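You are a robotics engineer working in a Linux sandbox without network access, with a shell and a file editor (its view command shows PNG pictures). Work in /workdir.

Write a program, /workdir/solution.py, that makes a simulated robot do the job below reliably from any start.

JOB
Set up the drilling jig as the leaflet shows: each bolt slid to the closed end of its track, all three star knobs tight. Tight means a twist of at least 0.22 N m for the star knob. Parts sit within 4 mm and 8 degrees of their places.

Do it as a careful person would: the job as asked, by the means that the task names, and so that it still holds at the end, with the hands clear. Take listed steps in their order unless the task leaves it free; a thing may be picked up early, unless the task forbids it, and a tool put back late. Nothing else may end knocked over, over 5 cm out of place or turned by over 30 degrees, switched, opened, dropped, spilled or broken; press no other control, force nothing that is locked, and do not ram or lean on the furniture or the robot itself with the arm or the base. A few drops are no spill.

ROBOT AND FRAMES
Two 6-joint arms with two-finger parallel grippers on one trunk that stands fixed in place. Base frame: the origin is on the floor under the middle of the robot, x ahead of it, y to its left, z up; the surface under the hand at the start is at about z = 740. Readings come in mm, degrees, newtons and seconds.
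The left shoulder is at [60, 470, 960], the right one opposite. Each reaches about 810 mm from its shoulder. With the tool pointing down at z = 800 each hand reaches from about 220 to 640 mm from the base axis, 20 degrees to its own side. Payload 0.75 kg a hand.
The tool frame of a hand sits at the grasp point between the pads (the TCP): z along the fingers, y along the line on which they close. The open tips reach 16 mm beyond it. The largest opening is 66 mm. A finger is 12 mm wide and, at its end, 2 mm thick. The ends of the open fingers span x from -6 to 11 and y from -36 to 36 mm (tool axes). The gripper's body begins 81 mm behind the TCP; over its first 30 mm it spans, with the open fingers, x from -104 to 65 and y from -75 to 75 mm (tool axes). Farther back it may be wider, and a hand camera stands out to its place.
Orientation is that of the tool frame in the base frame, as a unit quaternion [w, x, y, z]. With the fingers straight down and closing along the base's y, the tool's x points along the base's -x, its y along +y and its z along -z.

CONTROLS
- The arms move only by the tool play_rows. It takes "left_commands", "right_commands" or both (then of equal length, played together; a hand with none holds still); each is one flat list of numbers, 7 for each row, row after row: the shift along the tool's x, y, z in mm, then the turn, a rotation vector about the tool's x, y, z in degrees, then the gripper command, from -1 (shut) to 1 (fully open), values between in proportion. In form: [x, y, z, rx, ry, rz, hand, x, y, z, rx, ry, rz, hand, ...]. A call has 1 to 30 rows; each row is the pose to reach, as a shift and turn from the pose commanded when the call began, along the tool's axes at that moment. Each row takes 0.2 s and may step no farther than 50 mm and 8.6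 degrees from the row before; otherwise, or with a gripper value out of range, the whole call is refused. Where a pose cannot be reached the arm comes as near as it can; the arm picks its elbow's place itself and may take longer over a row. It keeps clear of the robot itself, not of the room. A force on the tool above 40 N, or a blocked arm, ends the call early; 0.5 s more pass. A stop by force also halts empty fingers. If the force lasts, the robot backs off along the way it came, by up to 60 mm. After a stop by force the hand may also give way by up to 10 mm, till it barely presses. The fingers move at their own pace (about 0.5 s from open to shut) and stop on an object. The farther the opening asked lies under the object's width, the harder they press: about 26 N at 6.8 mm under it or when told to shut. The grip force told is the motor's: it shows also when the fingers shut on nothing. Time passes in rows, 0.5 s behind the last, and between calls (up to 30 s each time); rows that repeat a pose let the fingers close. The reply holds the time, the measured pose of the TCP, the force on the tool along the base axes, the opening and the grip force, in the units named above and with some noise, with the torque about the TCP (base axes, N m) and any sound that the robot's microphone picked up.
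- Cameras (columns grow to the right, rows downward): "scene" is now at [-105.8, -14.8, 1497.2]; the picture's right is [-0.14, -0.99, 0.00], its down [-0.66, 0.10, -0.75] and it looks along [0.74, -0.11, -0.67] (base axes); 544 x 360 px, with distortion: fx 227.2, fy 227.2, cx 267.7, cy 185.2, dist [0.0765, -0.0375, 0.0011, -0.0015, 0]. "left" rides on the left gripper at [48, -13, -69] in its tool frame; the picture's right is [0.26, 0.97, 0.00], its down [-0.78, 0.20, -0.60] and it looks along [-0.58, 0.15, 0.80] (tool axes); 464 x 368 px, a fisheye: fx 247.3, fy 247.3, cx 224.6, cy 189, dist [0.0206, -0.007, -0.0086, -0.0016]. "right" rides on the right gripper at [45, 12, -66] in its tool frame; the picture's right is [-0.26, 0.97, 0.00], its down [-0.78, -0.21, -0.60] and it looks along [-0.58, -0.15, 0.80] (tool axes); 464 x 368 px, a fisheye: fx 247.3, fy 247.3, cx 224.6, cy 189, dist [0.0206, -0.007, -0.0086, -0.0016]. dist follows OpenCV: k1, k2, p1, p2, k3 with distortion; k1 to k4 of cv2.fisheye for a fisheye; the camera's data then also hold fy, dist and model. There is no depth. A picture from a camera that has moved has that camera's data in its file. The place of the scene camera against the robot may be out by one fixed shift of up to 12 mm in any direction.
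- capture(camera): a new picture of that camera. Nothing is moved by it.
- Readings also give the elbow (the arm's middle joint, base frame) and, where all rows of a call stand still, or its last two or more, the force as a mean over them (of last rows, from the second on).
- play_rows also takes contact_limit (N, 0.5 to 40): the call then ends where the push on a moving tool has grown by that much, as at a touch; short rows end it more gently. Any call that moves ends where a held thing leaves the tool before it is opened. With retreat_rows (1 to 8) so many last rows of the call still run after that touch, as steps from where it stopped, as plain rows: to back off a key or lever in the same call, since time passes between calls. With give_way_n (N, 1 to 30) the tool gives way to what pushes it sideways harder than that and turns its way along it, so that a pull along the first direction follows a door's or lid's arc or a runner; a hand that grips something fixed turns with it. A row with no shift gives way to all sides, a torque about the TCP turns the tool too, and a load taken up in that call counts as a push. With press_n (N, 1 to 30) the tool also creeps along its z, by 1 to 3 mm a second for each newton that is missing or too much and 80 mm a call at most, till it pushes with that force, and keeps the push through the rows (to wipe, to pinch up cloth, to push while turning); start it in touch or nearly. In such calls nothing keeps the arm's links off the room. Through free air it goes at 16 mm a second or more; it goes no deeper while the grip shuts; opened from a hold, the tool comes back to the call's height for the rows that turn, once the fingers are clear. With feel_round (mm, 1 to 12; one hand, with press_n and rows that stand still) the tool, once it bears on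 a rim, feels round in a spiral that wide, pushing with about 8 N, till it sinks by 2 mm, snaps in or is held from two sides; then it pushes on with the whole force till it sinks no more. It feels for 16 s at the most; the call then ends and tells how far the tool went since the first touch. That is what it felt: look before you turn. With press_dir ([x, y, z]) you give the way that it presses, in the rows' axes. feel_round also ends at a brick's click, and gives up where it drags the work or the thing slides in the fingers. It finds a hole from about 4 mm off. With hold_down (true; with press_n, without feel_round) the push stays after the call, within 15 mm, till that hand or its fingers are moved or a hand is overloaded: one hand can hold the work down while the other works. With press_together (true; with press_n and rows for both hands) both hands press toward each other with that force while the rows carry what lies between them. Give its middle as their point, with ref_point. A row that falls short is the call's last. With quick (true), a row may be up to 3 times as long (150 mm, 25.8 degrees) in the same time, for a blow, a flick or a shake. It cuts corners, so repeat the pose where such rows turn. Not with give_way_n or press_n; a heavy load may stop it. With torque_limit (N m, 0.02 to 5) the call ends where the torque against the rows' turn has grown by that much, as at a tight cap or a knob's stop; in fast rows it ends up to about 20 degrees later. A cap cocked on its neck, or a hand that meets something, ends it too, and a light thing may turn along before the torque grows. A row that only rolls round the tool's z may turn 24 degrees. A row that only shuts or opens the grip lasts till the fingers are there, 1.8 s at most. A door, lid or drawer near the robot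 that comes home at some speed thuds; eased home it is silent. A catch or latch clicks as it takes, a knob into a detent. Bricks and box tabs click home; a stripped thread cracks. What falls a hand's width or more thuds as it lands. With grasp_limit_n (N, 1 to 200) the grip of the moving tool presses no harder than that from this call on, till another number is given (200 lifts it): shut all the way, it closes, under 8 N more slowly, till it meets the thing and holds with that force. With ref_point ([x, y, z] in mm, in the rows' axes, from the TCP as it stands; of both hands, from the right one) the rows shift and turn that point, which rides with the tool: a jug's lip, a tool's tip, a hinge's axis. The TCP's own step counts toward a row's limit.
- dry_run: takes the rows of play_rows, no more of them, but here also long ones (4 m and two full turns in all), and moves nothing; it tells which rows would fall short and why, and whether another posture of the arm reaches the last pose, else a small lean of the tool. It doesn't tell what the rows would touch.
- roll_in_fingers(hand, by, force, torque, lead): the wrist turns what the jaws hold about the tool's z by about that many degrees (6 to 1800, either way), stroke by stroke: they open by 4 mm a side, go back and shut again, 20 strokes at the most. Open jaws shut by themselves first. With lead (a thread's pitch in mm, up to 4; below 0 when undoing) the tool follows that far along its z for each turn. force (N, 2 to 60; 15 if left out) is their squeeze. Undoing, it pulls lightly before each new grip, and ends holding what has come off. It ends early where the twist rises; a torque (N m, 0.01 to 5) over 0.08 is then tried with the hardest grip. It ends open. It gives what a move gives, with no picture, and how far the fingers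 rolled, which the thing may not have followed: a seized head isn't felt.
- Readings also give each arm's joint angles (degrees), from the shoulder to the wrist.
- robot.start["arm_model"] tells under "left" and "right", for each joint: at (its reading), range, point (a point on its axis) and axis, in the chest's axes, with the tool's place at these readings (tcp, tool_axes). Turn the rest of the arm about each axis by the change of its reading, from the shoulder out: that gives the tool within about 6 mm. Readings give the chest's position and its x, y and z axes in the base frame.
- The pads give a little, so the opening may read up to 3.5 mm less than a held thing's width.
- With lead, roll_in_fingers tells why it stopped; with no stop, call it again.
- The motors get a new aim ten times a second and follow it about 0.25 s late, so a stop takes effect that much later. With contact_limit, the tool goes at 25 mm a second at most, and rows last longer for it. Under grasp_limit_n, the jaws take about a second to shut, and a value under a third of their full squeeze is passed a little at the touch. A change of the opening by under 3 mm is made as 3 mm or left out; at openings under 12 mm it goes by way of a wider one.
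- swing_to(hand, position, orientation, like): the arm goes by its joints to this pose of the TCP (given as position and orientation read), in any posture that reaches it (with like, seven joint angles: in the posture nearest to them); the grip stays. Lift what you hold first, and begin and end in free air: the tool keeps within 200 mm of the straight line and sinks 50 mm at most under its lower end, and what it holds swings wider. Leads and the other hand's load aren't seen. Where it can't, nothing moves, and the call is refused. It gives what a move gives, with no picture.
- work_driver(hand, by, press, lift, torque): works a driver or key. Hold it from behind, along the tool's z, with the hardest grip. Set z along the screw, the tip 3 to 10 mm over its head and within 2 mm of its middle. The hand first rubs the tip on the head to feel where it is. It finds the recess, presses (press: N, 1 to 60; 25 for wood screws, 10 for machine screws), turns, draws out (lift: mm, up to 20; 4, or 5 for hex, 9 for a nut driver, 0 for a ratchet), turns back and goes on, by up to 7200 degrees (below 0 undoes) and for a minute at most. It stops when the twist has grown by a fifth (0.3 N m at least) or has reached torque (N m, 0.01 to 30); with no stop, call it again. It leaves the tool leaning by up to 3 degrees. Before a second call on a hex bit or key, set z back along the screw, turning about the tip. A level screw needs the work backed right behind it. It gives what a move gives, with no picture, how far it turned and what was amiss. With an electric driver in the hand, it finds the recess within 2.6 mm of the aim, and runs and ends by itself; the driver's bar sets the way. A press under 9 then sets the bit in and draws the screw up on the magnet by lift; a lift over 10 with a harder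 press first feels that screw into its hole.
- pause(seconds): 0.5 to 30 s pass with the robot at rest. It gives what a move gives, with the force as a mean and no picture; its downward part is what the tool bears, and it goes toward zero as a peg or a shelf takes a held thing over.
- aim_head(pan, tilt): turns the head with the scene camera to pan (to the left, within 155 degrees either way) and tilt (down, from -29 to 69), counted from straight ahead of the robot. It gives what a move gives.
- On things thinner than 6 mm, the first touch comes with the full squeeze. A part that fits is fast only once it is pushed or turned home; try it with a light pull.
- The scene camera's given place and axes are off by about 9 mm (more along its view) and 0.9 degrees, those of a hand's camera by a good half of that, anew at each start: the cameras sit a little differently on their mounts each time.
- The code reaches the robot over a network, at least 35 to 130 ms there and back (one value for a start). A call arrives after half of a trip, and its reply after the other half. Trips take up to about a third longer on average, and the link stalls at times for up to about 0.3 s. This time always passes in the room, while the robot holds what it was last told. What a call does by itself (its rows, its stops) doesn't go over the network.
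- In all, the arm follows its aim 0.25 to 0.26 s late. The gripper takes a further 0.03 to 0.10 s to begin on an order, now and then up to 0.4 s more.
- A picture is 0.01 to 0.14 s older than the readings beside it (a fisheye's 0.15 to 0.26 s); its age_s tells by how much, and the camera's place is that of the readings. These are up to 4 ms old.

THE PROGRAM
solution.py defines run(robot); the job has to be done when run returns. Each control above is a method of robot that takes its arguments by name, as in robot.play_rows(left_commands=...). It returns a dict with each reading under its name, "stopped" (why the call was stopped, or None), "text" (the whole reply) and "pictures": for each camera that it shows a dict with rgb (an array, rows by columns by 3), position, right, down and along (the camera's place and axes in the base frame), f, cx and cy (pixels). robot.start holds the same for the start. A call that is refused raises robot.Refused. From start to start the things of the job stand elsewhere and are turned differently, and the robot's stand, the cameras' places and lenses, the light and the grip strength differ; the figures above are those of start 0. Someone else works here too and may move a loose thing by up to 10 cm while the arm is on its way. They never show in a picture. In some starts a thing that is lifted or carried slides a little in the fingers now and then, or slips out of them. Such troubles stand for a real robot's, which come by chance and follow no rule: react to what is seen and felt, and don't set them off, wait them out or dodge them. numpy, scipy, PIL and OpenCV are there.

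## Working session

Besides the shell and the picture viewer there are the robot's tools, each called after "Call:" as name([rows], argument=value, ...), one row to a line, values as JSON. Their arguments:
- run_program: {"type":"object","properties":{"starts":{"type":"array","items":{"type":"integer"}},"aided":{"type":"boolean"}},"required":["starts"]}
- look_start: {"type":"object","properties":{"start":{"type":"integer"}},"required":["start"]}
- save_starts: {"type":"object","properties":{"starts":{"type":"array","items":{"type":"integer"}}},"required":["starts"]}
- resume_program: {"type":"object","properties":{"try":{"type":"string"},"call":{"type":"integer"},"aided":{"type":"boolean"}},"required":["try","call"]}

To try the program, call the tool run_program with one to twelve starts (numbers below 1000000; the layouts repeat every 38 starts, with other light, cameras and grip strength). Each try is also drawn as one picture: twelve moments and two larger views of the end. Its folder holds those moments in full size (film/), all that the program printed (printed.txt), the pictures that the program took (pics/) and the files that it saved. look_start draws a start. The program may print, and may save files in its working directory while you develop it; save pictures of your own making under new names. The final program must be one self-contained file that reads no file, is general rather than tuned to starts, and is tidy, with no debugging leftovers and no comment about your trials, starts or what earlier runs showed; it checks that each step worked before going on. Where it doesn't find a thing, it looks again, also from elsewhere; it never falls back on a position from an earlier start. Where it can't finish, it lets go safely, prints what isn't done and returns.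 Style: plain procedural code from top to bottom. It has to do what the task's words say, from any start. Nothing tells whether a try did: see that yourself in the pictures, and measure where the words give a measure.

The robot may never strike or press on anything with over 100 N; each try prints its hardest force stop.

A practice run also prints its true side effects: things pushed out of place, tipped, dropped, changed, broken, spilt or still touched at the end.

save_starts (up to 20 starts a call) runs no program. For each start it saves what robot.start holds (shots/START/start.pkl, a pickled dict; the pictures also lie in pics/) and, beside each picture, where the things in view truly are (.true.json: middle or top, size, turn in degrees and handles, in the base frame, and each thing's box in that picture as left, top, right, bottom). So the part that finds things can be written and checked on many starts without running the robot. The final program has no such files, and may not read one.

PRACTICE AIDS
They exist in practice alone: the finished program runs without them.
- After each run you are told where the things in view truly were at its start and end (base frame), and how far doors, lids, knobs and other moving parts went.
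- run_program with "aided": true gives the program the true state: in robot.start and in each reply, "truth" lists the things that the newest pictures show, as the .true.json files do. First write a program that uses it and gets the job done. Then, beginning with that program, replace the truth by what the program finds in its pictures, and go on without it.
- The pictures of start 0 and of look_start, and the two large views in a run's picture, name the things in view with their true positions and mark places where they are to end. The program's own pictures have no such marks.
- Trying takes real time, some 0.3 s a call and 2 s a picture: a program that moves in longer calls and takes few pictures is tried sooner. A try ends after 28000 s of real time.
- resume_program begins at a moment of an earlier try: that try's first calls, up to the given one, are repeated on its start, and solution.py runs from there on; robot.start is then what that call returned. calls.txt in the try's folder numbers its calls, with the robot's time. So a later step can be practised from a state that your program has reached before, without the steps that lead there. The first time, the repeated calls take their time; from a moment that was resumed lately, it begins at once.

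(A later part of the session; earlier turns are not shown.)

```bash
cd /workdir; f(){ echo "== $1"; grep -v "checkpoint\|  base \[\|  twist\|  stroke\|  sink\| load fence" runs/042_start$1/notes.txt | grep -B$3 -A$4 "$2" | cut -c1-170; }; f 86 "has slid" 20 12; f 92 "does not go down" 24 40
```

```text
== 86
[231 402s]  in track [   0.2 -151.    -0.1   -0.1    0.3    0. ] 0.35
[246 421s]  in track [ 0.   1.1 -0.   0.5  0.   0. ] 0.46
[246 421s]    true insert [ 20 -43  20] 90 0; bolt [100  68  38] -180 0; bolt [-100   68   38] 179 0;
[246 421s] place cost 9.26 staying 46.12
[246 421s] drag [417.5  84.7 740. ] -171.04 -> [390.   44.7 740. ] -111.04
[258 453s]  lag [ 4.2  3.2  5.   0.7 -0.6 -1.2]
[263 463s]  dragged to [394.   39.6 740. ] -112.24
[263 463s] STEP the fence
[263 463s] take fence right cost 0.72 grip 8 lean 19.69 to None
[265 467s]  loose fence True [ 495.  -216.7  764.3] moved [-1.1 -0.2 -1.1 -0.  -0.1 -0.2] m 0.76 tilt 0.57
[271 475s]  took True w 29.7
[277 482s]  hover 0 0 0 [ 0.9  0.1  6.2  0.2  0.1 -0.2]
[289 492s]  leads [-11.5   0.7] [ 1.8  0.8 26.8 -0.5 -3.5 -0.2]
[296 499s]  hover 0 0 0 [ 0.   1.4  6.3 -0.   0.2  0.2]
[309 509s]  leads [-13.1   0.8] [ 1.8  0.8 25.9 -0.1 -4.  -0.3]
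[314 515s]  hover 0 -1.4 0 [ 0.2  0.4  7.5 -0.2 -0.1 -0.3]
[328 526s]  leads [-8.5  0.3] [-0.6  0.8 27.8  0.3 -2.5 -0.4]
[333 531s]  hover -1.4 0 0 [ 0.2 -0.3  3.7 -0.2  0.3 -0.6]
[343 541s]  leads [-11.8  -1.5] [-0.1 -0.5 25.4 -0.3 -3.  -0.3]
[347 545s]  hover 0 1.4 0 [-0.4  0.5  7.5  0.6 -0.1 -0.2]
[366 565s] PRINT Trouble: the fence has slid in the fingers
[374 585s] STEP the first bolt
[374 585s] push 0 0.59 12.16
[376 589s]  in track [ 0.1 -0.1  0.1 -0.6  0.2  0. ] 0.55
[376 589s]    true insert [ 20 -42  20] 91 0; bolt [99 66 38] -179 0; bolt [-100   67   38] -179 0;
[376 589s] place cost 6.91 staying 9.1
[376 589s] drag [396.8  38.4 740. ] -112.34 -> [405.   38.4 740. ] -102.34
[388 618s]  lag [ 0.7 -5.6 -4.8 -0.5  0.5 -1.7]
[393 627s]  dragged to [410.4  34.6 740. ] -104.39
[393 627s] STEP the second bolt
[393 627s] push 1 0.01 2.0
[395 630s]  in track [ 0.1 -2.8 -0.  -0.8  0.1 -0. ] 0.38
[407 643s]  in track [ 0.1 -0.  -0.  -0.8  0.1 -0. ] 0.35
== 92
[213 376s]  load bolt w 6.1 moved [ 1.6  0.   1.2  0.  -0.8 -1. ] m 0.55
[220 382s]  stood [ 1.4 -0.1  0.   0.1 -0.1 -1. ] 0.7 w 44.1
[225 386s]  stood [ 0.   0.4 -0.   0.  -0.   0.6] 0.47 w 6.1
[225 386s]  yerr -0.24 tilt 0 at [ 3.2 -0.  17.4] lean 0.76 elbow 94.33 head -1.18
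[245 409s]  FEED -0.7/2.1(0.9,6.1) 1.3/1.9(0.6,6.8) 3.0/1.6(0.7,6.8) 4.9/0.0(0.0,6.8) 7.3/0.0(0.3,6.8) 9.9/0.1(-0.0,6.8) 11.6/0.0(0.4,6.8)
[246 409s]  NOSE [ 1.4 11.3 -0.2 -0.6]
[250 416s]  FOLLOW 11.3/-0.2(0.2,6.8) 14.6/0.2(0.9,7.2) 18.3/0.9(1.4,7.2) 24.2/0.7(1.0,6.8) 26.2/1.0(0.9,7.2)
[251 416s]  NOSE [ 1.1 25.8  0.7 -0.2]
[253 419s] push 1 0.08 12.16
[255 421s]  in track [  -0.  -153.     0.    -0.7   -0.     0. ] 0.74
[270 440s]  in track [-0.1 -0.2  0.1 -0.8 -0.2 -0. ] 0.36
[270 440s]    true insert [ 20 -42  20] -90 0; bolt [99 69 38] -179 0; bolt [-119   64   30] -77 90;
[270 440s] STEP the fence
[270 440s] take fence right cost 1.76 grip 4 lean 10.03 to None
[272 445s]  loose fence True [ 531.8 -231.5  765.3] moved [ 0.1  1.7 -1.1  0.4 -0.2 -0.3] m 0.76 tilt 0.52
[279 453s]  took True w 29.6
[287 464s]  hover 0 0 0 [-0.7 -1.3  1.9 -0.6  0.1  0.2]
[294 470s]  leads [-5.8 -4.8] [-1.   3.9 26.5  0.4 -0.3 -0.4]
[313 490s]  hover 0 0 0 [ 0.1  0.1  2.3 -0.3 -0.4  0.4]
[325 501s]  leads [-19.1  -0.4] [ 2.2 -1.1 22.2  0.2 -5.4  0.4]
[329 506s]  hover 0 0 0 [ 1.2 -0.5  6.9  0.6 -0.5 -0.2]
[342 516s]  leads [-5.7 -5.7] [-1.4  4.  26.1  0.7 -0.  -0.6]
[358 535s]  hover 0 0 0 [ 0.  -0.1  4.6 -0.2  0.3  0.2]
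[366 541s]  leads [-7.2 -6.2] [ 0.4  2.8 25.1  0.4 -0.3  0.1]
[377 555s] PRINT Trouble: the fence does not go down to its seat
[384 570s] STEP the first bolt
[384 570s] push 0 0.51 2.0
[387 579s]  in track [ 0.  -4.4 -0.   0.2  0.   0. ] 0.02
[387 579s]  in track [   0. -118.   -0.   -0.    0.   -0.] 0.07
[389 583s]  in track [ 0.3 -6.9 -0.  -0.1  0.3 -0. ] 0.0
[389 583s]  in track [ -0.  -12.4   0.   -0.6  -0.1  -0. ] 0.34
[391 587s]  in track [ 0.  2. -0. -0.  0.  0.] 0.0
[391 587s]  in track [   0.  -156.8    0.    -0.     0.    -0. ] 0.17
[393 590s]  in track [-0.  2.  0.  0. -0.  0.] 0.0
[393 590s]  in track [  -0.  -150.6   -0.    -0.4   -0.    -0. ] 0.08
[393 590s] PRINT Trouble: the first bolt is not in its track
[404 606s] parts fe 0.76 kn 0.79 kn 0.78 kn 0.70 bo 0.60 bo 0.51 st 0.78 in 0.47 bo 0.42
[404 606s] STEP the first bolt
[404 606s] take bolt left cost 7.64 grip 63 lean 49.93 to (array([365.,  70., 766.]), 0)
[406 613s]  loose bolt True [457.8 134.5 769.8] moved [ 0.2 -0.  -1.3  0.2  0.4 -5.9] m 0.59 tilt 92.33
[413 621s]  took True w 6.1
[416 633s]  load bolt w 6.1 moved [ 0.1  0.1  0.6 -0.1  0.1 -1.1] m 0.56
[419 640s] take bolt left cost 0.06 grip 9 lean 0.0 to None
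[421 642s]  loose bolt True [365.4  69.2 786.2] moved [-0.6  1.7  0.2  0.1  0.1 -9.8] m 0.66 tilt 0.15
[425 648s]  took True w 6.1
[427 652s]  load bolt w 6.1 moved [ 0.9 -0.   0.4 -0.2  2.7  0.4] m 0.58
[434 659s]  stood [-0.9  1.2 -0.  -0.   0.1 -1.3] 0.69 w 44.1
[437 661s]  stood [-0.3  0.6 -0.  -0.3  0.1  1. ] 0.66 w 6.1
[437 661s]  yerr -1.14 tilt 0 at [ 4.3 -0.  17.3] lean 0.51 elbow 99.91 head 179.53
[457 685s]  FEED -0.2/1.8(0.1,6.1) 2.2/1.6(0.5,6.8) 4.1/0.8(0.3,6.8) 6.3/0.9(0.8,7.2) 8.2/0.9(0.5,6.8) 9.6/0.8(0.6,6.8) 11.4/0.8(0.2,7.2) 13.3/0.7(0.3,7.2)
[458 685s]  NOSE [-0.9 13.2  0.  -0.3]
[461 690s]  FOLLOW 13.2/0.0(-0.0,7.2) 18.7/-0.2(0.9,7.2) 23.4/-0.4(0.0,7.2) 27.6/-0.3(1.4,7.2)
[462 690s]  NOSE [ 0.3 28.2  0.3 -0.4]
[464 694s] push 0 0.01 2.0
[466 696s]  in track [  -0.2 -150.7   -0.1   -0.3   -0.3   -0. ] 0.5
[481 716s]  in track [ 0.   0.1  0.  -0.2  0.1 -0. ] 0.43
[481 716s]    true insert [ 20 -42  20] -90 0; bolt [99 68 38] -180 0; bolt [-100   68   38] -2 0;
[481 716s] place cost 7.29 staying 9.43
[481 716s] drag [408.6  10.2 740. ] -82.99 -> [387.   10.2 740. ] -82.99
[490 733s]  lag [ 7.7  2.1  2.  -0.7 -0.5  0.9]
[495 743s]  dragged to [390.1  16.  740. ] -81.01
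[495 743s] place cost 7.25 staying 7.55
[495 743s] STEP the second bolt
[495 743s] push 1 0.58 12.16
[498 754s]  in track [-0.   0.2  0.  -0.8 -0.  -0. ] 0.56
```

```bash
cd /workdir; grep -v "checkpoint" runs/042_start92/notes.txt | sed -n '/STEP the first bolt/,/STEP the second bolt/p' | head -36 | cut -c1-200; echo; grep -v "checkpoint" runs/042_start95/notes.txt | awk -F'[][ ]' '$2>=290 && $2<=470' | grep -v "  base" | cut -c1-260;  grep -v "checkpoint" runs/042_start98/notes.txt | head -42 | cut -c1-150 | grep -v "  base"
```

```text
[115 228s] STEP the first bolt
[115 228s] take bolt left cost 0.44 grip 15 lean 0.75 to None
[118 238s]  loose bolt True [518.7 267.  768.6] moved [-3.2 -1.4 -0.6 -0.1 -0.9  0.5] m 0.65 tilt 0.18
[126 247s]  took True w 6.1
[128 253s]  load bolt w 6.1 moved [ 1.2 -0.   0.6 -0.2  2.6 -0.3] m 0.63
[128 253s]  base [-0.1  0.6 -0.1  0.1  0.1 -0.1] 0.93 [9.4 9.1]
[135 259s]  base [-0.   0.1  0.2  0.2  0.1  0. ] 0.89 [9.  9.1]
[135 259s]  stood [-1.2  1.  -0.  -0.   0.1 -2.3] 0.65 w 44.1
[140 264s]  base [ 0.1  0.2 -0.2  0.2  0.1  0. ] 0.87 [9.3 7.8]
[140 264s]  stood [-0.1  0.8 -0.   0.   0.   1. ] 0.59 w 6.1
[140 264s]  yerr -2.13 tilt 0 at [ 3.1  0.1 16.9] lean 0.09 elbow 100.09 head -172.89
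[146 270s]  base [-0.2 -0.3  0.1  0.1  0.1 -0. ] 0.88 [8.8 8.1]
[162 290s]  FEED 0.4/6.4(0.6,6.1) 0.5/1.7(0.2,7.2) 1.3/0.8(0.9,7.2) 2.4/0.3(0.9,7.2) 3.7/-1.2(0.1,7.2) 6.6/-1.6(0.6,7.2) 8.7/-1.5(0.3,7.2) 10.7/-1.3(0.6,7.2) 13.1/-1.1(0.0,7.2)
[163 290s]  base [ 0.5 -0.1  0.1  0.1  0.1  0. ] 0.89 [8.7 8.7]
[163 290s]  NOSE [-0.1 13.9 -1.  -0.4]
[165 294s]  FOLLOW 13.9/-1.0(-0.6,7.2) 19.6/-0.5(-0.1,7.2) 26.9/-0.6(-0.1,7.2)
[166 294s]  base [-0.2  0.4  0.2  0.1  0.1  0.2] 0.87 [8.7 8.5]
[166 294s]  NOSE [-0.6 27.3 -0.2 -0.2]
[168 298s] push 0 0.01 2.0
[170 300s]  base [-0.2 -0.2  0.2  0.2  0.1 -0.2] 0.87 [8.5 8.6]
[170 300s]  in track [  -0.  -156.5   -0.    -0.5   -0.    -0. ] 0.19
[170 300s]  in track [  -0.  -170.1   -0.     1.2   -0.     0. ] 0.36
[172 304s]  base [ 1.  -0.6  0.7  0.1  0.2  0.1] 0.86 [7.9 9.1]
[172 304s]  in track [  -0.  -160.1   -0.     0.9   -0.    -0. ] 0.32
[174 307s]  base [-1.1  0.5  0.1  0.2  0.2 -0. ] 0.86 [8.3 8.8]
[183 320s]  base [ 0.5  0.3 -0.4 -0.   0.2 -0.1] 0.85 [8.4 8.4]
[189 327s]  base [-0.3  4.9 -0.7  0.1  0.2 -1.6] 0.86 [8.6 8.5]
[189 327s]  in track [-0.  -0.6 -0.  -0.2 -0.   0. ] 0.07
[189 327s]  in track [  0.  -13.2  -0.    0.1   0.   -0. ] 0.08
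[191 330s]  base [ 1.  -1.4  0.4 -0.   0.1  0.1] 0.84 [8.  8.8]
[191 330s]  in track [ 0.   2.7  0.1 -0.7  0.   0. ] 0.25
[191 330s]    true insert [ 20 -42  20] -90 0; bolt [-119   64   30] -77 90;
[191 330s] place cost 6.97 staying 7.51
[191 330s] STEP the second bolt
[384 570s] STEP the first bolt
[384 570s] push 0 0.51 2.0

[305 521s]  stood [ 0.9  0.9  0.   0.1 -0.1 10.6] 0.45 w 44.3
[310 526s]  stood [ 0.8  0.5 -0.   0.1 -0.   0.6] 0.4 w 6.2
[310 526s]  yerr -0.13 tilt 0 at [ 6.1  0.2 16.7] lean 9.72 elbow 85.53 head 10.18
[330 553s]  FEED -0.5/-0.1(2.4,6.2) -1.0/0.1(1.7,7.0) -0.4/-0.1(1.3,7.0) 0.2/-0.4(1.6,7.3) 0.6/-0.1(1.5,7.3) 0.8/0.0(1.5,7.3) 0.7/-0.2(2.6,7.3) 0.5/-1.0(2.4,7.3) 0.3/-1.1(3.4,7.3) 0.2/-1.1(3.2,7.3) 0.2/-2.3(3.7,7.3)
[331 553s]  NOSE [-0.6  0.8 -3.1 -0.6]
[334 556s]  BACK [-3.5 -4.7 -2.2 -0.4]
[337 560s]  load bolt w 6.2 moved [-0.2 -0.2  0.1  0.   1.   0.7] m 0.29
[348 570s]  stood [ 1.4  1.1 -0.  -0.2 -0.1  1.9] 0.53 w 44.3
[353 574s]  stood [-2.5  1.6  0.  -0.  -0.  -1. ] 0.28 w 6.2
[353 574s]  yerr -0.25 tilt 0 at [ 0.1  0.  14.4] lean 9.09 elbow 77.25 head 2.2
[388 624s]  FEED -2.0/10.6(2.5,6.2) 0.7/5.7(1.6,7.3) 2.2/4.8(1.6,7.0) 2.4/4.6(2.3,7.3) 2.4/4.2(1.6,7.3) 2.6/4.0(0.5,7.3) 2.8/3.8(2.0,7.3) 3.5/4.0(1.6,7.3) 3.6/4.1(1.8,7.3) 3.9/4.1(1.3,7.3) 3.9/3.9(1.0,7.3) 4.3/4.0(0.9,7.3) 4.5/4.0(1.4,7.3) 4.6/4.1(-0.4,7.3) 4.
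[389 624s]  NOSE [-2.1  6.4  1.6 -0.7]
[413 664s]  FEED 6.4/1.6(1.4,7.0) 5.0/1.7(-1.0,7.0) 5.0/1.7(0.6,7.0) 5.2/1.7(0.4,7.0) 5.1/1.6(1.0,7.0) 5.2/1.6(0.1,7.0) 5.1/1.5(0.6,7.0) 5.1/1.4(0.6,7.0) 5.4/1.6(2.0,7.0) 5.4/1.5(0.3,7.0) 5.5/1.6(0.3,7.0) 5.6/1.5(0.3,7.0) 5.7/1.5(0.1,7.0) 6.0/1.5(-0.5,7.0) 6.1
[414 664s]  NOSE [-2.2 12.6  1.6 -0.3]
[422 678s]  FOLLOW 12.6/1.6(2.2,7.3) 11.7/1.6(2.2,7.3) 12.7/1.7(2.5,7.3) 14.3/1.7(3.1,7.3) 15.4/1.7(2.9,7.3) 16.4/1.5(2.8,7.3) 17.3/1.4(3.4,7.3) 18.0/1.7(2.8,7.3)
[423 678s]  NOSE [-1.   8.8  1.7 -0.5]
[424 680s]   <play_rows> stopped in row 4 (left hand): the force on the tool passed its limit at 42 N (the readings are from after the stop) 
[430 688s]  BACK [-0.4 -4.6  3.7  0.8]
[433 692s]  load bolt w 6.2 moved [-0. -0.  0.  0.  0.  0.] m 0.1
[448 707s]  stood [  2.1   0.8  -0.    0.1  -0.1 -10.4] 0.46 w 44.3
[453 712s]  stood [-4.2  1.6 -0.  -0.   0.  -1. ] 0.34 w 6.2
[453 712s]  yerr -0.63 tilt 1 at [ 0.7  0.3 21.1] lean 9.25 elbow 75.07 head -10.94
[29 75s] scene twice [ 0.  -0.   0.1 -0.   0.   0. ]
[41 94s] parts fe 0.61 kn 0.78 kn 0.74 kn 0.71 bo 0.62 bo 0.61 bo 0.52
[54 121s] parts fe 0.61 kn 0.78 kn 0.74 kn 0.71 bo 0.62 bo 0.61 bo 0.52 st 0.75 in 0.80
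[54 121s] place cost 8.37 staying 14.21
[54 121s] drag [457.4  61.1 740. ] -167.17 -> [423.   81.1 740. ] -117.17
[57 134s]  dragged to [426.   96.5 740. ] -167.0
[57 134s] place cost 8.17 staying 9.59
[57 134s] STEP the insert
[57 134s] take insert right cost 4.1 grip 4 lean 9.32 to (array([381.,  20., 766.]), 0)
[61 152s]  loose insert True [ 352.5 -261.3  754.1] moved [ 2.1 -2.3 -1.4 -0.9 -1.4 -0. ] m 0.92 tilt 0.13
[65 157s]  took True w 48.8
[67 161s]  load insert w 48.8 moved [ 0.6 -0.1  0.8 -0.2 -0.3  0.4] m 0.88
[70 167s] take insert left cost 0.0 grip 3 lean 0.0 to None
[75 187s]  loose insert False [383.9  22.7 771.1] moved [0. 0. 0. 0. 0. 0.] m 0.92 tilt 0.0
[77 192s]  loose insert False [383.9  22.7 771.1] moved [0. 0. 0. 0. 0. 0.] m 0.92 tilt 0.0
[77 192s] PRINT Trouble: the insert is not where it was
[87 205s] parts fe 0.61 kn 0.78 kn 0.74 kn 0.71 bo 0.62 bo 0.61 bo 0.52 st 0.75
[100 229s] parts fe 0.61 kn 0.78 kn 0.74 kn 0.71 bo 0.62 bo 0.61 bo 0.52 st 0.75
[113 254s] parts fe 0.61 kn 0.78 kn 0.74 kn 0.71 bo 0.62 bo 0.61 bo 0.52 st 0.75
[126 277s] parts fe 0.61 kn 0.78 kn 0.74 kn 0.71 bo 0.62 bo 0.61 bo 0.52 st 0.75
[126 277s] place cost 9.08 staying 13.68
[126 277s] drag [393.6 132.4 740. ] -166.62 -> [408.   72.4 740. ] -116.62
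[140 309s]  lag [ 3.4 -0.5 -2.1  0.3  0.1 -2. ]
[154 334s] parts fe 0.61 kn 0.78 kn 0.74 kn 0.71 bo 0.62 bo 0.61 bo 0.52 st 0.75
[167 358s] parts fe 0.61 kn 0.78 kn 0.74 kn 0.71 bo 0.62 bo 0.61 bo 0.52 st 0.75
[180 382s] parts fe 0.61 kn 0.78 kn 0.74 kn 0.71 bo 0.62 bo 0.61 bo 0.52 st 0.75
[193 404s] parts fe 0.61 kn 0.78 kn 0.74 kn 0.71 bo 0.62 bo 0.61 bo 0.52 st 0.75
[193 404s]  dragged to [425.8  65.8 740. ] -122.47
[193 404s] place cost 5.66 staying 8.34
[193 404s] drag [425.8  65.8 740. ] -122.47 -> [408.   85.8 740. ] -122.47
[204 430s]  lag [ 2.5 -5.2  1.3 -0.6 -0.4 -0.4]
[217 450s] parts fe 0.61 kn 0.78 kn 0.74 kn 0.71 bo 0.62 bo 0.61 bo 0.52 st 0.75
[230 474s] parts fe 0.61 kn 0.78 kn 0.74 kn 0.71 bo 0.62 bo 0.61 bo 0.52 st 0.75 in 0.52
[230 474s]  dragged to [406.5  86.9 740. ] -123.65
[230 474s] place cost 5.59 staying 5.66
[230 474s] STEP the insert
```

```bash
cd /workdir; ls; wc -l src/*.py; cat build.py; cat ed.py
```

```text
__pycache__
build.py
dev.py
devtail.py
e1.py
e2.py
e3.py
ed.py
edge.py
final.py
geo.py
k.sh
kin.py
lib.py
mod.py
mont.py
n.sh
off.py
pics
runs
shots
solution.py
src
src_037
src_040
src_041
src_042
start0
t1.py
t10.py
t11.py
t12.py
t13.py
t14.py
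t15.py
t16.py
t17.py
t18.py
t19.py
t2.py
t20.py
t21.py
t22.py
t23.py
t24.py
t25.py
t26.py
t27.py
t28.py
t29.py
t3.py
t30.py
t31.py
t32.py
t33.py
t34.py
t35.py
t36.py
t37.py
t38.py
t39.py
t4.py
t40.py
t41.py
t42.py
t43.py
t44.py
t45.py
t46.py
t47.py
t48.py
t49.py
t5.py
t50.py
t51.py
t52.py
t53.py
t54.py
t55.py
t56.py
t57.py
t58.py
t59.py
t6.py
t60.py
t7.py
t8.py
t9.py
tab.py
tmp
v.py
w.py
x1.py
x2.py
x3.py
x4.py
x5.py
x6.py
x7.py
x8.py
x9.py
   147 src/a_geometry.py
   182 src/b_models.py
    96 src/b_parts.py
   210 src/c_vision.py
   244 src/d_motion.py
   107 src/e_calibration.py
   195 src/f_survey.py
   171 src/g_plan.py
   249 src/h_handling.py
    78 src/i_base.py
   563 src/j_fitting.py
    51 src/k_steps.py
   108 src/z_run.py
  2401 total
import sys,glob,re
s=''.join(open(f).read() for f in sorted(glob.glob('/workdir/src/[a-z]_*.py')))
open('/workdir/lib.py','w').write(s)
def tidy(s):
    return ''.join(l for l in s.splitlines(True) if not re.match(r"\s*(say\(|overlay\(|log = \[\]|log\.append|if .*: say\()",l))
open('/workdir/final.py','w').write(tidy(s))
if len(sys.argv)>1:
    if sys.argv[1]!='final': s+=''.join(open(f).read()+'\n' for f in ['/workdir/devtail.py']+sys.argv[1:])
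    else: s=tidy(s)
    open('/workdir/solution.py','w').write(s); compile(s,'solution.py','exec')
import re
def sub(path, old, new, count=1):
    s=open(path).read()
    assert s.count(old)>=1, (path, old)
    open(path,'w').write(s.replace(old,new,count))
def between_(path, start, end, new):
    s=open(path).read(); a=s.index(start); b=s.index(end,a)
    open(path,'w').write(s[:a]+new+s[b:])
```

```bash
cd /workdir; cat src/a_geometry.py src/b_models.py src/b_parts.py
```

```text
"""Set up the drilling jig: insert, two bolts, fence, two knobs, third bolt, stop, third knob.

Lengths are in mm and angles in degrees. A pose is a 4 x 4 matrix in the room's frame.
"""
import cv2
import numpy as np
from numpy.linalg import inv, norm
from scipy.optimize import least_squares
from scipy.spatial import ConvexHull
from scipy.spatial.transform import Rotation

TABLE = 740.0
SIDES = {'left': 1, 'right': -1}
UP = np.array([0.0, 0.0, 1.0])
DOWN = np.diag([-1.0, 1.0, -1.0, 1.0])


class Trouble(Exception):
    """A step did not go as planned."""


# ---------------------------------------------------------------- poses

def shift(x=0.0, y=0.0, z=0.0):
    pose = np.eye(4)
    pose[:3, 3] = x, y, z
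    return pose


def turn(axis, degrees):
    i, j = {'x': (1, 2), 'y': (2, 0), 'z': (0, 1)}[axis]
    pose = np.eye(4)
    pose[i, i] = pose[j, j] = np.cos(np.radians(degrees))
    pose[j, i] = np.sin(np.radians(degrees))
    pose[i, j] = -pose[j, i]
    return pose


def nudge(step):
    """The pose given by a shift and a rotation vector."""
    pose = shift(*step[:3])
    pose[:3, :3] = cv2.Rodrigues(np.radians(np.asarray(step[3:], float)))[0]
    return pose


def gap(start, end):
    """Shift and rotation vector from one pose to another, along the first one's axes."""
    step = inv(start) @ end
    return np.r_[step[:3, 3], Rotation.from_matrix(step[:3, :3]).as_rotvec(degrees=True)]


def between(start, end, count):
    """Evenly spaced poses along the straight way, without the first."""
    step = gap(start, end)
    return [start @ nudge(step * k / count) for k in range(1, count + 1)]


def apply(pose, points):
    return np.asarray(points, float) @ np.swapaxes(pose[..., :3, :3], -1, -2) + pose[..., None, :3, 3]


def spot(pose, x=0.0, y=0.0, z=0.0):
    return pose[..., :3, :] @ np.array([x, y, z, 1.0])


def unit(vectors):
    return vectors / (norm(vectors, axis=-1, keepdims=True) + 1e-9)


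def heading(pose):
    return np.degrees(np.arctan2(pose[..., 1, 0], pose[..., 0, 0]))


def tilt(pose):
    return np.degrees(np.arccos(np.clip(pose[..., 2, 2], -1, 1)))


def wrap(angle, period=360.0):
    return (angle + period / 2) % period - period / 2


def flat(x, y, yaw, z=TABLE):
    return shift(x, y, z) @ turn('z', yaw)


def lattice(*axes):
    return np.stack(np.meshgrid(*axes, indexing='ij'), -1).reshape(-1, len(axes)).astype(float)


def span(half, step):
    return np.arange(-half, half + step / 2, step)


# ---------------------------------------------------------------- arm kinematics

ELBOW_OFFSET, UPPER_ARM, FOREARM, HAND, TRUNK_FRONT = 59.5, 300.0, 300.0, 199.75, 225.0
JOINT_LOW = np.array([-120, -60, 33, -150, 14, -168])
JOINT_HIGH = np.array([120, 68, 150, 150, 116, 168])


def shoulder(side):
    return np.array([60.0, 470.0 * SIDES[side], 960.0])


def forward(side, q):
    """The tool's pose at six joint angles."""
    return (shift(*shoulder(side)) @ turn('z', q[0]) @ turn('y', q[1]) @ shift(ELBOW_OFFSET, 0, UPPER_ARM)
            @ turn('y', q[2]) @ shift(z=FOREARM) @ turn('z', q[3]) @ turn('y', q[4]) @ turn('z', q[5])
            @ shift(z=HAND))


def inverse(side, poses):
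    """The joint angles for one tool pose or a stack of them; out of reach the elbow comes out straight."""
    x, y, z = np.moveaxis(spot(poses, z=-HAND) - shoulder(side), -1, 0)
    upper, out = np.hypot(ELBOW_OFFSET, UPPER_ARM), np.hypot(x, y)
    far, slope, swing = np.hypot(out, z), np.arctan2(out, z), np.arctan2(y, x)
    lift = slope - np.arccos(np.clip((upper ** 2 + far ** 2 - FOREARM ** 2) / (2 * upper * far), -1, 1))
    lift -= np.arctan2(ELBOW_OFFSET, UPPER_ARM)
    pitch = slope + np.arccos(np.clip((FOREARM ** 2 + far ** 2 - upper ** 2) / (2 * FOREARM * far), -1, 1))
    cs, ss, cp, sp = np.cos(swing), np.sin(swing), np.cos(pitch), np.sin(pitch)
    axes = np.array([[cs * cp, ss * cp, -sp], [-ss, cs, 0 * cs], [cs * sp, ss * sp, cp]])
    wrist = np.einsum('ik...,...kj->ij...', axes, poses[..., :3, :3])
    return np.degrees(np.stack([swing, lift, pitch - lift, np.arctan2(wrist[1, 2], wrist[0, 2]),
                                np.arccos(np.clip(wrist[2, 2], -1, 1)), np.arctan2(wrist[2, 1], -wrist[2, 0])], -1))


def true_pose(side, errors, q):
    """The tool's pose once six joint offsets and a shift of the shoulder are allowed for."""
    return shift(*errors[6:]) @ forward(side, q + errors[:6])


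def joints_for(arm, poses):
    return inverse(arm['side'], shift(*-arm['errors'][6:]) @ poses) - arm['errors'][:6]


def strain(arm, poses):
    """How awkward tool poses are for an arm: 0 is easy, infinite is out of reach.

    A stretched elbow and a hand near the trunk are worst.
    """
    q = joints_for(arm, poses)
    from_trunk = np.minimum(spot(poses, z=-60)[..., :1], spot(poses, z=-HAND)[..., :1]) - TRUNK_FRONT
    margin = np.concatenate([np.minimum(q - JOINT_LOW, JOINT_HIGH - q), from_trunk], -1)
    cost = np.maximum(1 - margin / [10, 6, 20, 70, 20, 40, 55], 0) ** 2 @ [1, 1, 6, 1, 1, 1, 8]
    return np.where((margin > 0).all(-1), cost, np.inf)


# ---------------------------------------------------------------- shapes
# A shape is a set of points on edges. Each has the edge's direction, the side on which the colour
# named by its tint lies, and the normals of the two faces that meet there (zero for a plain line).
# Convex bodies tell what is hidden and where there is no room.

BRIGHT, DARK, ANY = (1, 0, 0), (-1, 0, 0), (0, 0, 0)
WOOD, YELLOW, SLATE, PAPER, RED = (0.5, 1.2, 0), (0.15, 1.5, 0), (-0.4, -1, 0), (0.5, -1, 0), (0, 0, 1.2)


def line(start, end, inward, tint, count, faces=((0, 0, 0), (0, 0, 0))):
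    start, end = np.array(start, float), np.array(end, float)
    return [np.r_[start + (end - start) * (k + 0.5) / count, (end - start) / count, inward, tint, np.ravel(faces)]
            for k in range(count)]


def circle(radius, count=24, x=0.0, y=0.0):
    angles = np.arange(count) * 2 * np.pi / count
    return np.c_[x + radius * np.cos(angles), y + radius * np.sin(angles)]


def rectangle(x0, x1, y0, y1):
    return np.array([[x0, y0], [x1, y0], [x1, y1], [x0, y1]], float)


def outward(outline):
    sides = np.roll(outline, -1, 0) - outline
    return unit(np.c_[sides[:, 1], -sides[:, 0], np.zeros(len(outline))])


def ring(outline, z, tint):
    """A painted outline, counter-clockwise, with the tint inside."""
    return [row for a, b, normal in zip(outline, np.roll(outline, -1, 0), outward(outline))
            for row in line([*a, z], [*b, z], -normal, tint, int(np.ceil(norm(b - a) / 3)))]


def prism(outline, z0, z1, tint, spacing, rims=(-1, 1)):
    """The edges of a counter-clockwise outline drawn out along z; rims names the ends that show."""
    rows, normals = [], outward(outline)
    for k, (a, b) in enumerate(zip(outline, np.roll(outline, -1, 0))):
        for end in rims:
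            z, faces = z1 if end > 0 else z0, np.array([normals[k], end * UP])
            rows += line([*a, z], [*b, z], -faces.sum(0), tint, int(np.ceil(norm(b - a) / spacing)), faces)
        faces = normals[[k - 1, k]]
        rows += line([*a, z0], [*a, z1], -faces.sum(0), tint, int(np.ceil((z1 - z0) / spacing)), faces)
    return rows


def stack(outline, *heights):
    return np.concatenate([np.c_[outline, np.full(len(outline), z)] for z in heights])


def box(x0, x1, y0, y1, z0, z1):
    return stack(rectangle(x0, x1, y0, y1), z0, z1)


def convex(points, tint, spacing):
    """The edges of the convex body around some points."""
    hull, rows = ConvexHull(points), []
    for k, (corners, neighbours) in enumerate(zip(hull.simplices, hull.neighbors)):
        for opposite, other in enumerate(neighbours):
            faces = hull.equations[[k, other], :3]
            if other > k and faces[0] @ faces[1] < 0.9999:
                a, b = points[np.delete(corners, opposite)]
                rows += line(a, b, -faces.sum(0), tint, int(np.ceil(norm(b - a) / spacing)), faces)
    return rows


def shape(rows, bodies=(), creases=0.0, frame=np.eye(4)):
    rows = np.array(rows).reshape(-1, 6, 3)
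    turned, bodies = rows @ frame[:3, :3].T, [apply(frame, body) for body in bodies]
    return {'at': turned[:, 0] + frame[:3, 3], 'along': turned[:, 1], 'inward': unit(turned[:, 2]),
            'tint': rows[:, 3], 'faces': turned[:, 4:], 'creases': creases, 'bodies': bodies,
            'solids': [np.unique(ConvexHull(body).equations.round(5) + 0.0, axis=0) for body in bodies]}


def joined(first, second):
    return {key: np.r_[value, second[key]] if isinstance(value, np.ndarray) else value + second[key] for key, value in first.items()}


BASE_TOP, TRACK_X, TRACK_END, TRACK_DEPTH = 26.0, 100.0, 78.0, 8.0
POCKET, POCKET_HALF, POCKET_DEPTH = (19.7, -42.3), 25.4, 10.3
FENCE_TOP, FLANGE_TOP, FENCE_TRACK, FENCE_END, FENCE_HOLE = 32.0, 18.0, -25.2, -50.0, 20.6
BOLT_LENGTH, KNOB_HEIGHT, STOP_PLATE, INSERT_THICK, BOARD_TOP = 40.0, 37.0, 18.0, 10.3, 9.0
BOLT_Y, THIRD_BOLT_X = TRACK_END - 10.5, FENCE_END + 10.5
SEATS = {'fence': shift(0, BOLT_Y - FENCE_HOLE, BASE_TOP)}
SEATS['stop'] = SEATS['fence'] @ shift(THIRD_BOLT_X, FENCE_TRACK, FENCE_TOP)


def base_shape():
    """The plywood base: x along its length, y toward the closed ends of the tracks."""
    (px, py), half, notch, gate, top = POCKET, POCKET_HALF, 44.8, 13.9, BASE_TOP
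    rows = line([-150, 100, top], [150, 100, top], [0, -1, 0], BRIGHT, 75)
    for a, b in ((-150, -112), (-88, 88), (112, 150)):
        rows += line([a, -100, top], [b, -100, top], [0, 1, 0], BRIGHT, (b - a) // 4)
    for s in (-1, 1):
        rows += line([s * 150, -100, top], [s * 150, 100, top], [-s, 0, 0], BRIGHT, 50)
        rows += line([s * TRACK_X - 4.3, TRACK_END, top], [s * TRACK_X + 4.3, TRACK_END, top], [0, 1, 0], BRIGHT, 4)
        rows += line([px - half, py + s * half, top], [px + half, py + s * half, top], [0, s, 0], BRIGHT, 16)
        rows += line([px + s * notch, py - gate, top], [px + s * notch, py + gate, top], [s, 0, 0], BRIGHT, 10)
        for k in (-1, 1):
            x = k * TRACK_X
            rows += line([x + s * 9.5, -98, top], [x + s * 9.5, TRACK_END, top], [s, 0, 0], YELLOW, 45)
            rows += line([x + s * 4.3, -90, top], [x + s * 4.3, TRACK_END, top], [s, 0, 0], ANY, 30)
            corner = [px + s * half, py + k * gate, top]
            rows += line(corner, [px + s * half, py + k * half, top], [s, 0, 0], BRIGHT, 4)
            rows += line(corner, [px + s * notch, py + k * gate, top], [0, k, 0], BRIGHT, 6)
    return shape(rows, [box(-150, 150, -100, 100, 0, top)])


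def fence_shape(frame=np.eye(4)):
    """The fence: x toward the open end of its track, y toward the flange."""
    front, wall, back, top, low = -40.5, -10.0, 40.5, FENCE_TOP, FLANGE_TOP
    rows = line([-150, front, top], [150, front, top], [0, 1, 0], BRIGHT, 75)
    rows += line([-150, wall, top], [150, wall, top], [0, -1, 0], BRIGHT, 75)
    rows += line([-150, wall, low], [150, wall, low], [0, 1, 0], BRIGHT, 75)
    rows += line([-150, back, low], [150, back, low], [0, -1, 0], BRIGHT, 75)
    rows += line([-150, front, top], [-150, wall, top], [1, 0, 0], BRIGHT, 10)
    rows += line([FENCE_END, FENCE_TRACK - 4.3, top], [FENCE_END, FENCE_TRACK + 4.3, top], [-1, 0, 0], BRIGHT, 4)
    for s in (-1, 1):
        rows += line([s * 150, wall, low], [s * 150, back, low], [-s, 0, 0], BRIGHT, 15)
        rows += line([150, FENCE_TRACK + s * 9.5, top], [150, FENCE_TRACK + s * 15.2, top], [-1, 0, 0], BRIGHT, 3)
        rows += line([FENCE_END, FENCE_TRACK + s * 9.5, top], [148, FENCE_TRACK + s * 9.5, top], [0, s, 0], WOOD, 50)
        rows += line([FENCE_END, FENCE_TRACK + s * 4.3, top], [140, FENCE_TRACK + s * 4.3, top], [0, s, 0], ANY, 30)
        rows += ring(circle(4.7, 16, s * TRACK_X, FENCE_HOLE), low, DARK)
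    return shape(rows, [box(-150, 150, wall - 1, back, 0, low), box(-150, 150, front, wall, 0, top)], frame=frame)


def bolt_shape():
    """A bolt that stands on its head, which is longest along y."""
    head = np.r_[box(-6, 6, -7, 7, 0, 4.6), box(-3.5, 3.5, -11, 11, 0.6, 3.6)]
    shank = np.r_[stack(circle(4, 16), 3.6, BOLT_LENGTH - 1.2), stack(circle(2.8, 16), BOLT_LENGTH)]
    return shape(convex(head, ANY, 1.5) + convex(shank, ANY, 1.5), [head, shank], 0.3)


def knob_shape():
    """A star knob on its hub, with a lobe along x."""
    star = circle(1, 60) * (17.15 + 2.7 * np.cos(np.arange(60) * np.pi / 5))[:, None]
    hub, neck = circle(9.8, 20), 22.2
    rows = prism(star, neck, KNOB_HEIGHT, DARK, 2.5) + prism(hub, 0, neck, DARK, 2.5, (-1,))
    rows += ring(circle(7.3), KNOB_HEIGHT, BRIGHT)
    lobes = [star[np.r_[k - 3:k + 4, k - 33:k - 26]] for k in (0, 10, 20)]
    bodies = [stack(outline, neck, KNOB_HEIGHT) for outline in lobes + [star[5::10]]]
    return shape(rows, [stack(hub, 0, neck + 1)] + bodies, 0.15)


def stop_shape():
    """The stop, from the middle of its hole's lower end; its leg hangs down on the -y side."""
    profile = np.array([[16, 0], [16, STOP_PLATE], [-29.3, STOP_PLATE], [-29.3, -30], [-15.4, -30], [-15.4, 0]])
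    frame = turn('z', 90) @ turn('x', 90)
    rows = prism(profile, -18, 18, RED, 2.5)
    for z in (0, STOP_PLATE):
        rows += [np.r_[np.reshape(row[:9], (3, 3)).dot(frame[:3, :3]).ravel(), row[9:]] for row in ring(circle(4.6, 16), z, DARK)]
    return shape(rows, [box(-29.3, 16, 0, STOP_PLATE, -18, 18), box(-29.3, -15.4, -30, STOP_PLATE, -18, 18)], 0.3, frame)


def insert_shape():
    body = box(-25, 25, -25, 25, 0, INSERT_THICK)
    return shape(convex(body, ANY, 2.5), [body], 0.6)


def board_shape(half_x, half_y, *blocks):
    body = box(-half_x, half_x, -half_y, half_y, 0, BOARD_TOP)
    return shape(convex(body, SLATE, 5), [body, *blocks])


def leaflet_shape():
    sheet = np.array([[-210, -96, 2], [210, -96, 2], [210, 38, 265], [-210, 38, 265]])
    rows = [row for a, b in zip(sheet, np.roll(sheet, -1, 0)) for row in line(a, b, sheet.mean(0) - (a + b) / 2, PAPER, 60)]
    return dict(shape(rows), bodies=[box(-220, 220, z / 2 - 125, 100, 0, z) for z in range(30, 300, 40)])


def finger_shape(width, frame):
    """The outline of the two fingers near their tips, in the given frame."""
    rows = []
    for s in (-1, 1):
        y = s * width / 2
        rows += line([-1, y + s * 0.13, 14.7], [-24.6, y + s * 6.65, -50.7], [1, 0, 0], DARK, 30)
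        rows += line([0.5, y, 16], [8.5, y, 16], [0, 0, -1], DARK, 8)
        rows += line([9.7, y + s * 1.57, 15], [15.8, y + s * 15.2, -15.7], [-1, 0, -1], DARK, 20)
    return shape(rows, frame=frame)


# ---------------------------------------------------------------- the gripper and the parts

FULL_WIDTH, PAD_X = 66.0, 3.5
BASE = base_shape()
FIXTURES = {'knob board': board_shape(70, 110), 'fence board': board_shape(100, 155, box(26, 78, 52, 86, 0, 43)),
            'leaflet': leaflet_shape()}


def gripper_outline():
    """Points on the outside of the shut gripper: x, y, z, the way it opens, and how coarse the points are there."""
    sections = ((16, -1.5, 9, 2.5), (11, -3, 10, 4.5), (6, -5, 11, 7), (0, -7, 12.5, 10), (-8, -9, 14, 13),
                (-18, -12, 16, 18), (-30, -17, 20, 30), (-42, -22, 24, 40))
    fingers = [(x, s * y, z, s, z < 0) for z, back, front, thick in sections for x in (back, (back + front) / 2, front)
               for y in (0, thick) for s in (-1, 1) if y or x != (back + front) / 2]
    body = np.r_[lattice([35, 58], [-28, 0, 28], [-56]), lattice([-100, -60, -20, 20, 60], span(70, 35), [-76])]
    return np.r_[np.array(fingers, float), np.c_[body, np.zeros(len(body)), np.full(len(body), 2)]]


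GRIPPER = gripper_outline()


def gripper_points(width):
    return GRIPPER[:, :3] + np.multiply.outer(width, np.outer(GRIPPER[:, 3], [0, 0.5, 0]))


def pinches(point, azimuths, pitches, depth, width, cost=0.0):
    """Grips on a point of a part, which lies between the fingers at that depth along the tool's z.

    A grip with a cost serves only to move or turn the part, not to fit it.
    """
    return [(shift(*point) @ turn('z', azimuth) @ turn('y', pitch) @ DOWN @ shift(-PAD_X, 0, -depth), width, cost)
            for azimuth in azimuths for pitch in pitches]


def grounded(corners, way):
    """The pose of a part that is turned in some way and touches the ground, with its middle over the origin."""
    return shift(*-spot(way, *(corners.min(0) + corners.max(0)) / 2)[:2], -apply(way, corners)[:, 2].min()) @ way


def kind_of(model, symmetry, rests, grips):
    """All about one kind of part.

    A rest is a way to lie, the turn after which that looks the same again, and the cost of laying the part so.
    """
    corners = np.concatenate(model['bodies'])
    middle = (corners.min(0) + corners.max(0)) / 2
    rests = [(grounded(corners, way), period, cost) for way, period, cost in rests]
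    poses, widths, costs = map(np.array, zip(*grips))
    return dict(model, corners=corners, middle=middle, rests=rests, grips=poses, widths=widths, costs=costs,
                twins=np.array([turn('z', angle) for angle in range(0, 360, symmetry)]))


def both_ways(*angles):
    return [sign * angle for angle in angles for sign in (-1, 1)]


UPRIGHT = np.eye(4)
KINDS = {
    'insert': kind_of(insert_shape(), 90, [(UPRIGHT, 90, 0)],
                      pinches((0, 0, 7), [0], span(30, 10), 12, 50)
                      + pinches((0, 0, 7), [0], both_ways(38, 46), 13, 50, 0.3)),
    'bolt': kind_of(bolt_shape(), 180, [(UPRIGHT, 180, 0), (turn('y', 93.5), 360, 1), (turn('x', 101), 360, 3)],
                    pinches((0, 0, 24), span(10, 10), range(-30, 21, 10), 7, 8)
                    + pinches((0, 0, 26), range(0, 180, 20), span(36, 18), 7, 8, 0.3)
                    + pinches((0, 0, 24), (0, 90), both_ways(42, 48, 55, 62, 75, 90, 110, 128), 13, 8, 0.3)),
    'fence': kind_of(fence_shape(), 360, [(UPRIGHT, 360, 0)],
                     pinches((0, FENCE_TRACK, 27), (0, 180), span(30, 10), 9, 30.5)),
    'knob': kind_of(knob_shape(), 60, [(UPRIGHT, 60, 0), (turn('x', 180), 60, 0.5), (turn('x', 90), 360, 0.5),
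                                       (turn('x', 70), 360, 1), (turn('y', 68), 360, 9)],
                    [(shift(z=35) @ DOWN, 33, 0)]
                    + pinches((0, 0, 29), [0], both_ways(15, 25, 35, 42, 49, 70, 90), 9, 33, 0.2)
                    + pinches((0, 0, 29), [30], both_ways(25, 35, 45), 9, 39.7, 1)
                    + pinches((0, 0, 11), (0, 30), both_ways(90, 115, 125, 133, 140, 160, 180), 10, 19.6, 0.3)),
    'stop': kind_of(stop_shape(), 360, [(turn('x', -44), 360, 0), (turn('x', 90), 360, 0.5), (turn('y', 90), 360, 0.5),
                                        (turn('y', -90), 360, 0.5), (turn('x', 180), 360, 1)],
                    pinches((0, -17, 9), (90, 270), range(-180, 180, 9), 9, 36)
                    + pinches((0, -6.6, 9), (0, 180), range(-180, 180, 10), 10, 45.3)
                    + pinches((0, -22.3, -14), (90, 270), range(-180, 180, 15), 10, 36, 1.5)
                    + pinches((0, 5, 9), (90, 270), range(-180, 180, 15), 10, 36, 1.5))}

PUSH_OPENING = 36.0
PUSHES = np.array([shift(0, -4, TRACK_DEPTH + 5 + abs(pitch) / 12) @ turn('z', yaw) @ turn('x', lean) @ turn('y', pitch)
                   @ turn('z', 90 - 90 * s) @ DOWN @ shift(-PAD_X, s * PUSH_OPENING / 2, -16)
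                   for yaw in span(20, 10) for lean in (2, 10, 20) for pitch in span(36, 12) for s in (-1, 1)])


def centre(part):
    return spot(part['pose'], *KINDS[part['kind']]['middle'])


def resting(kind, step):
    """Every way in which a part can lie at the origin, turned in steps, and the cost of each."""
    ways = [(turn('z', yaw) @ way, cost) for way, period, cost in KINDS[kind]['rests'] for yaw in range(0, period, step)]
    return tuple(map(np.array, zip(*ways)))
```

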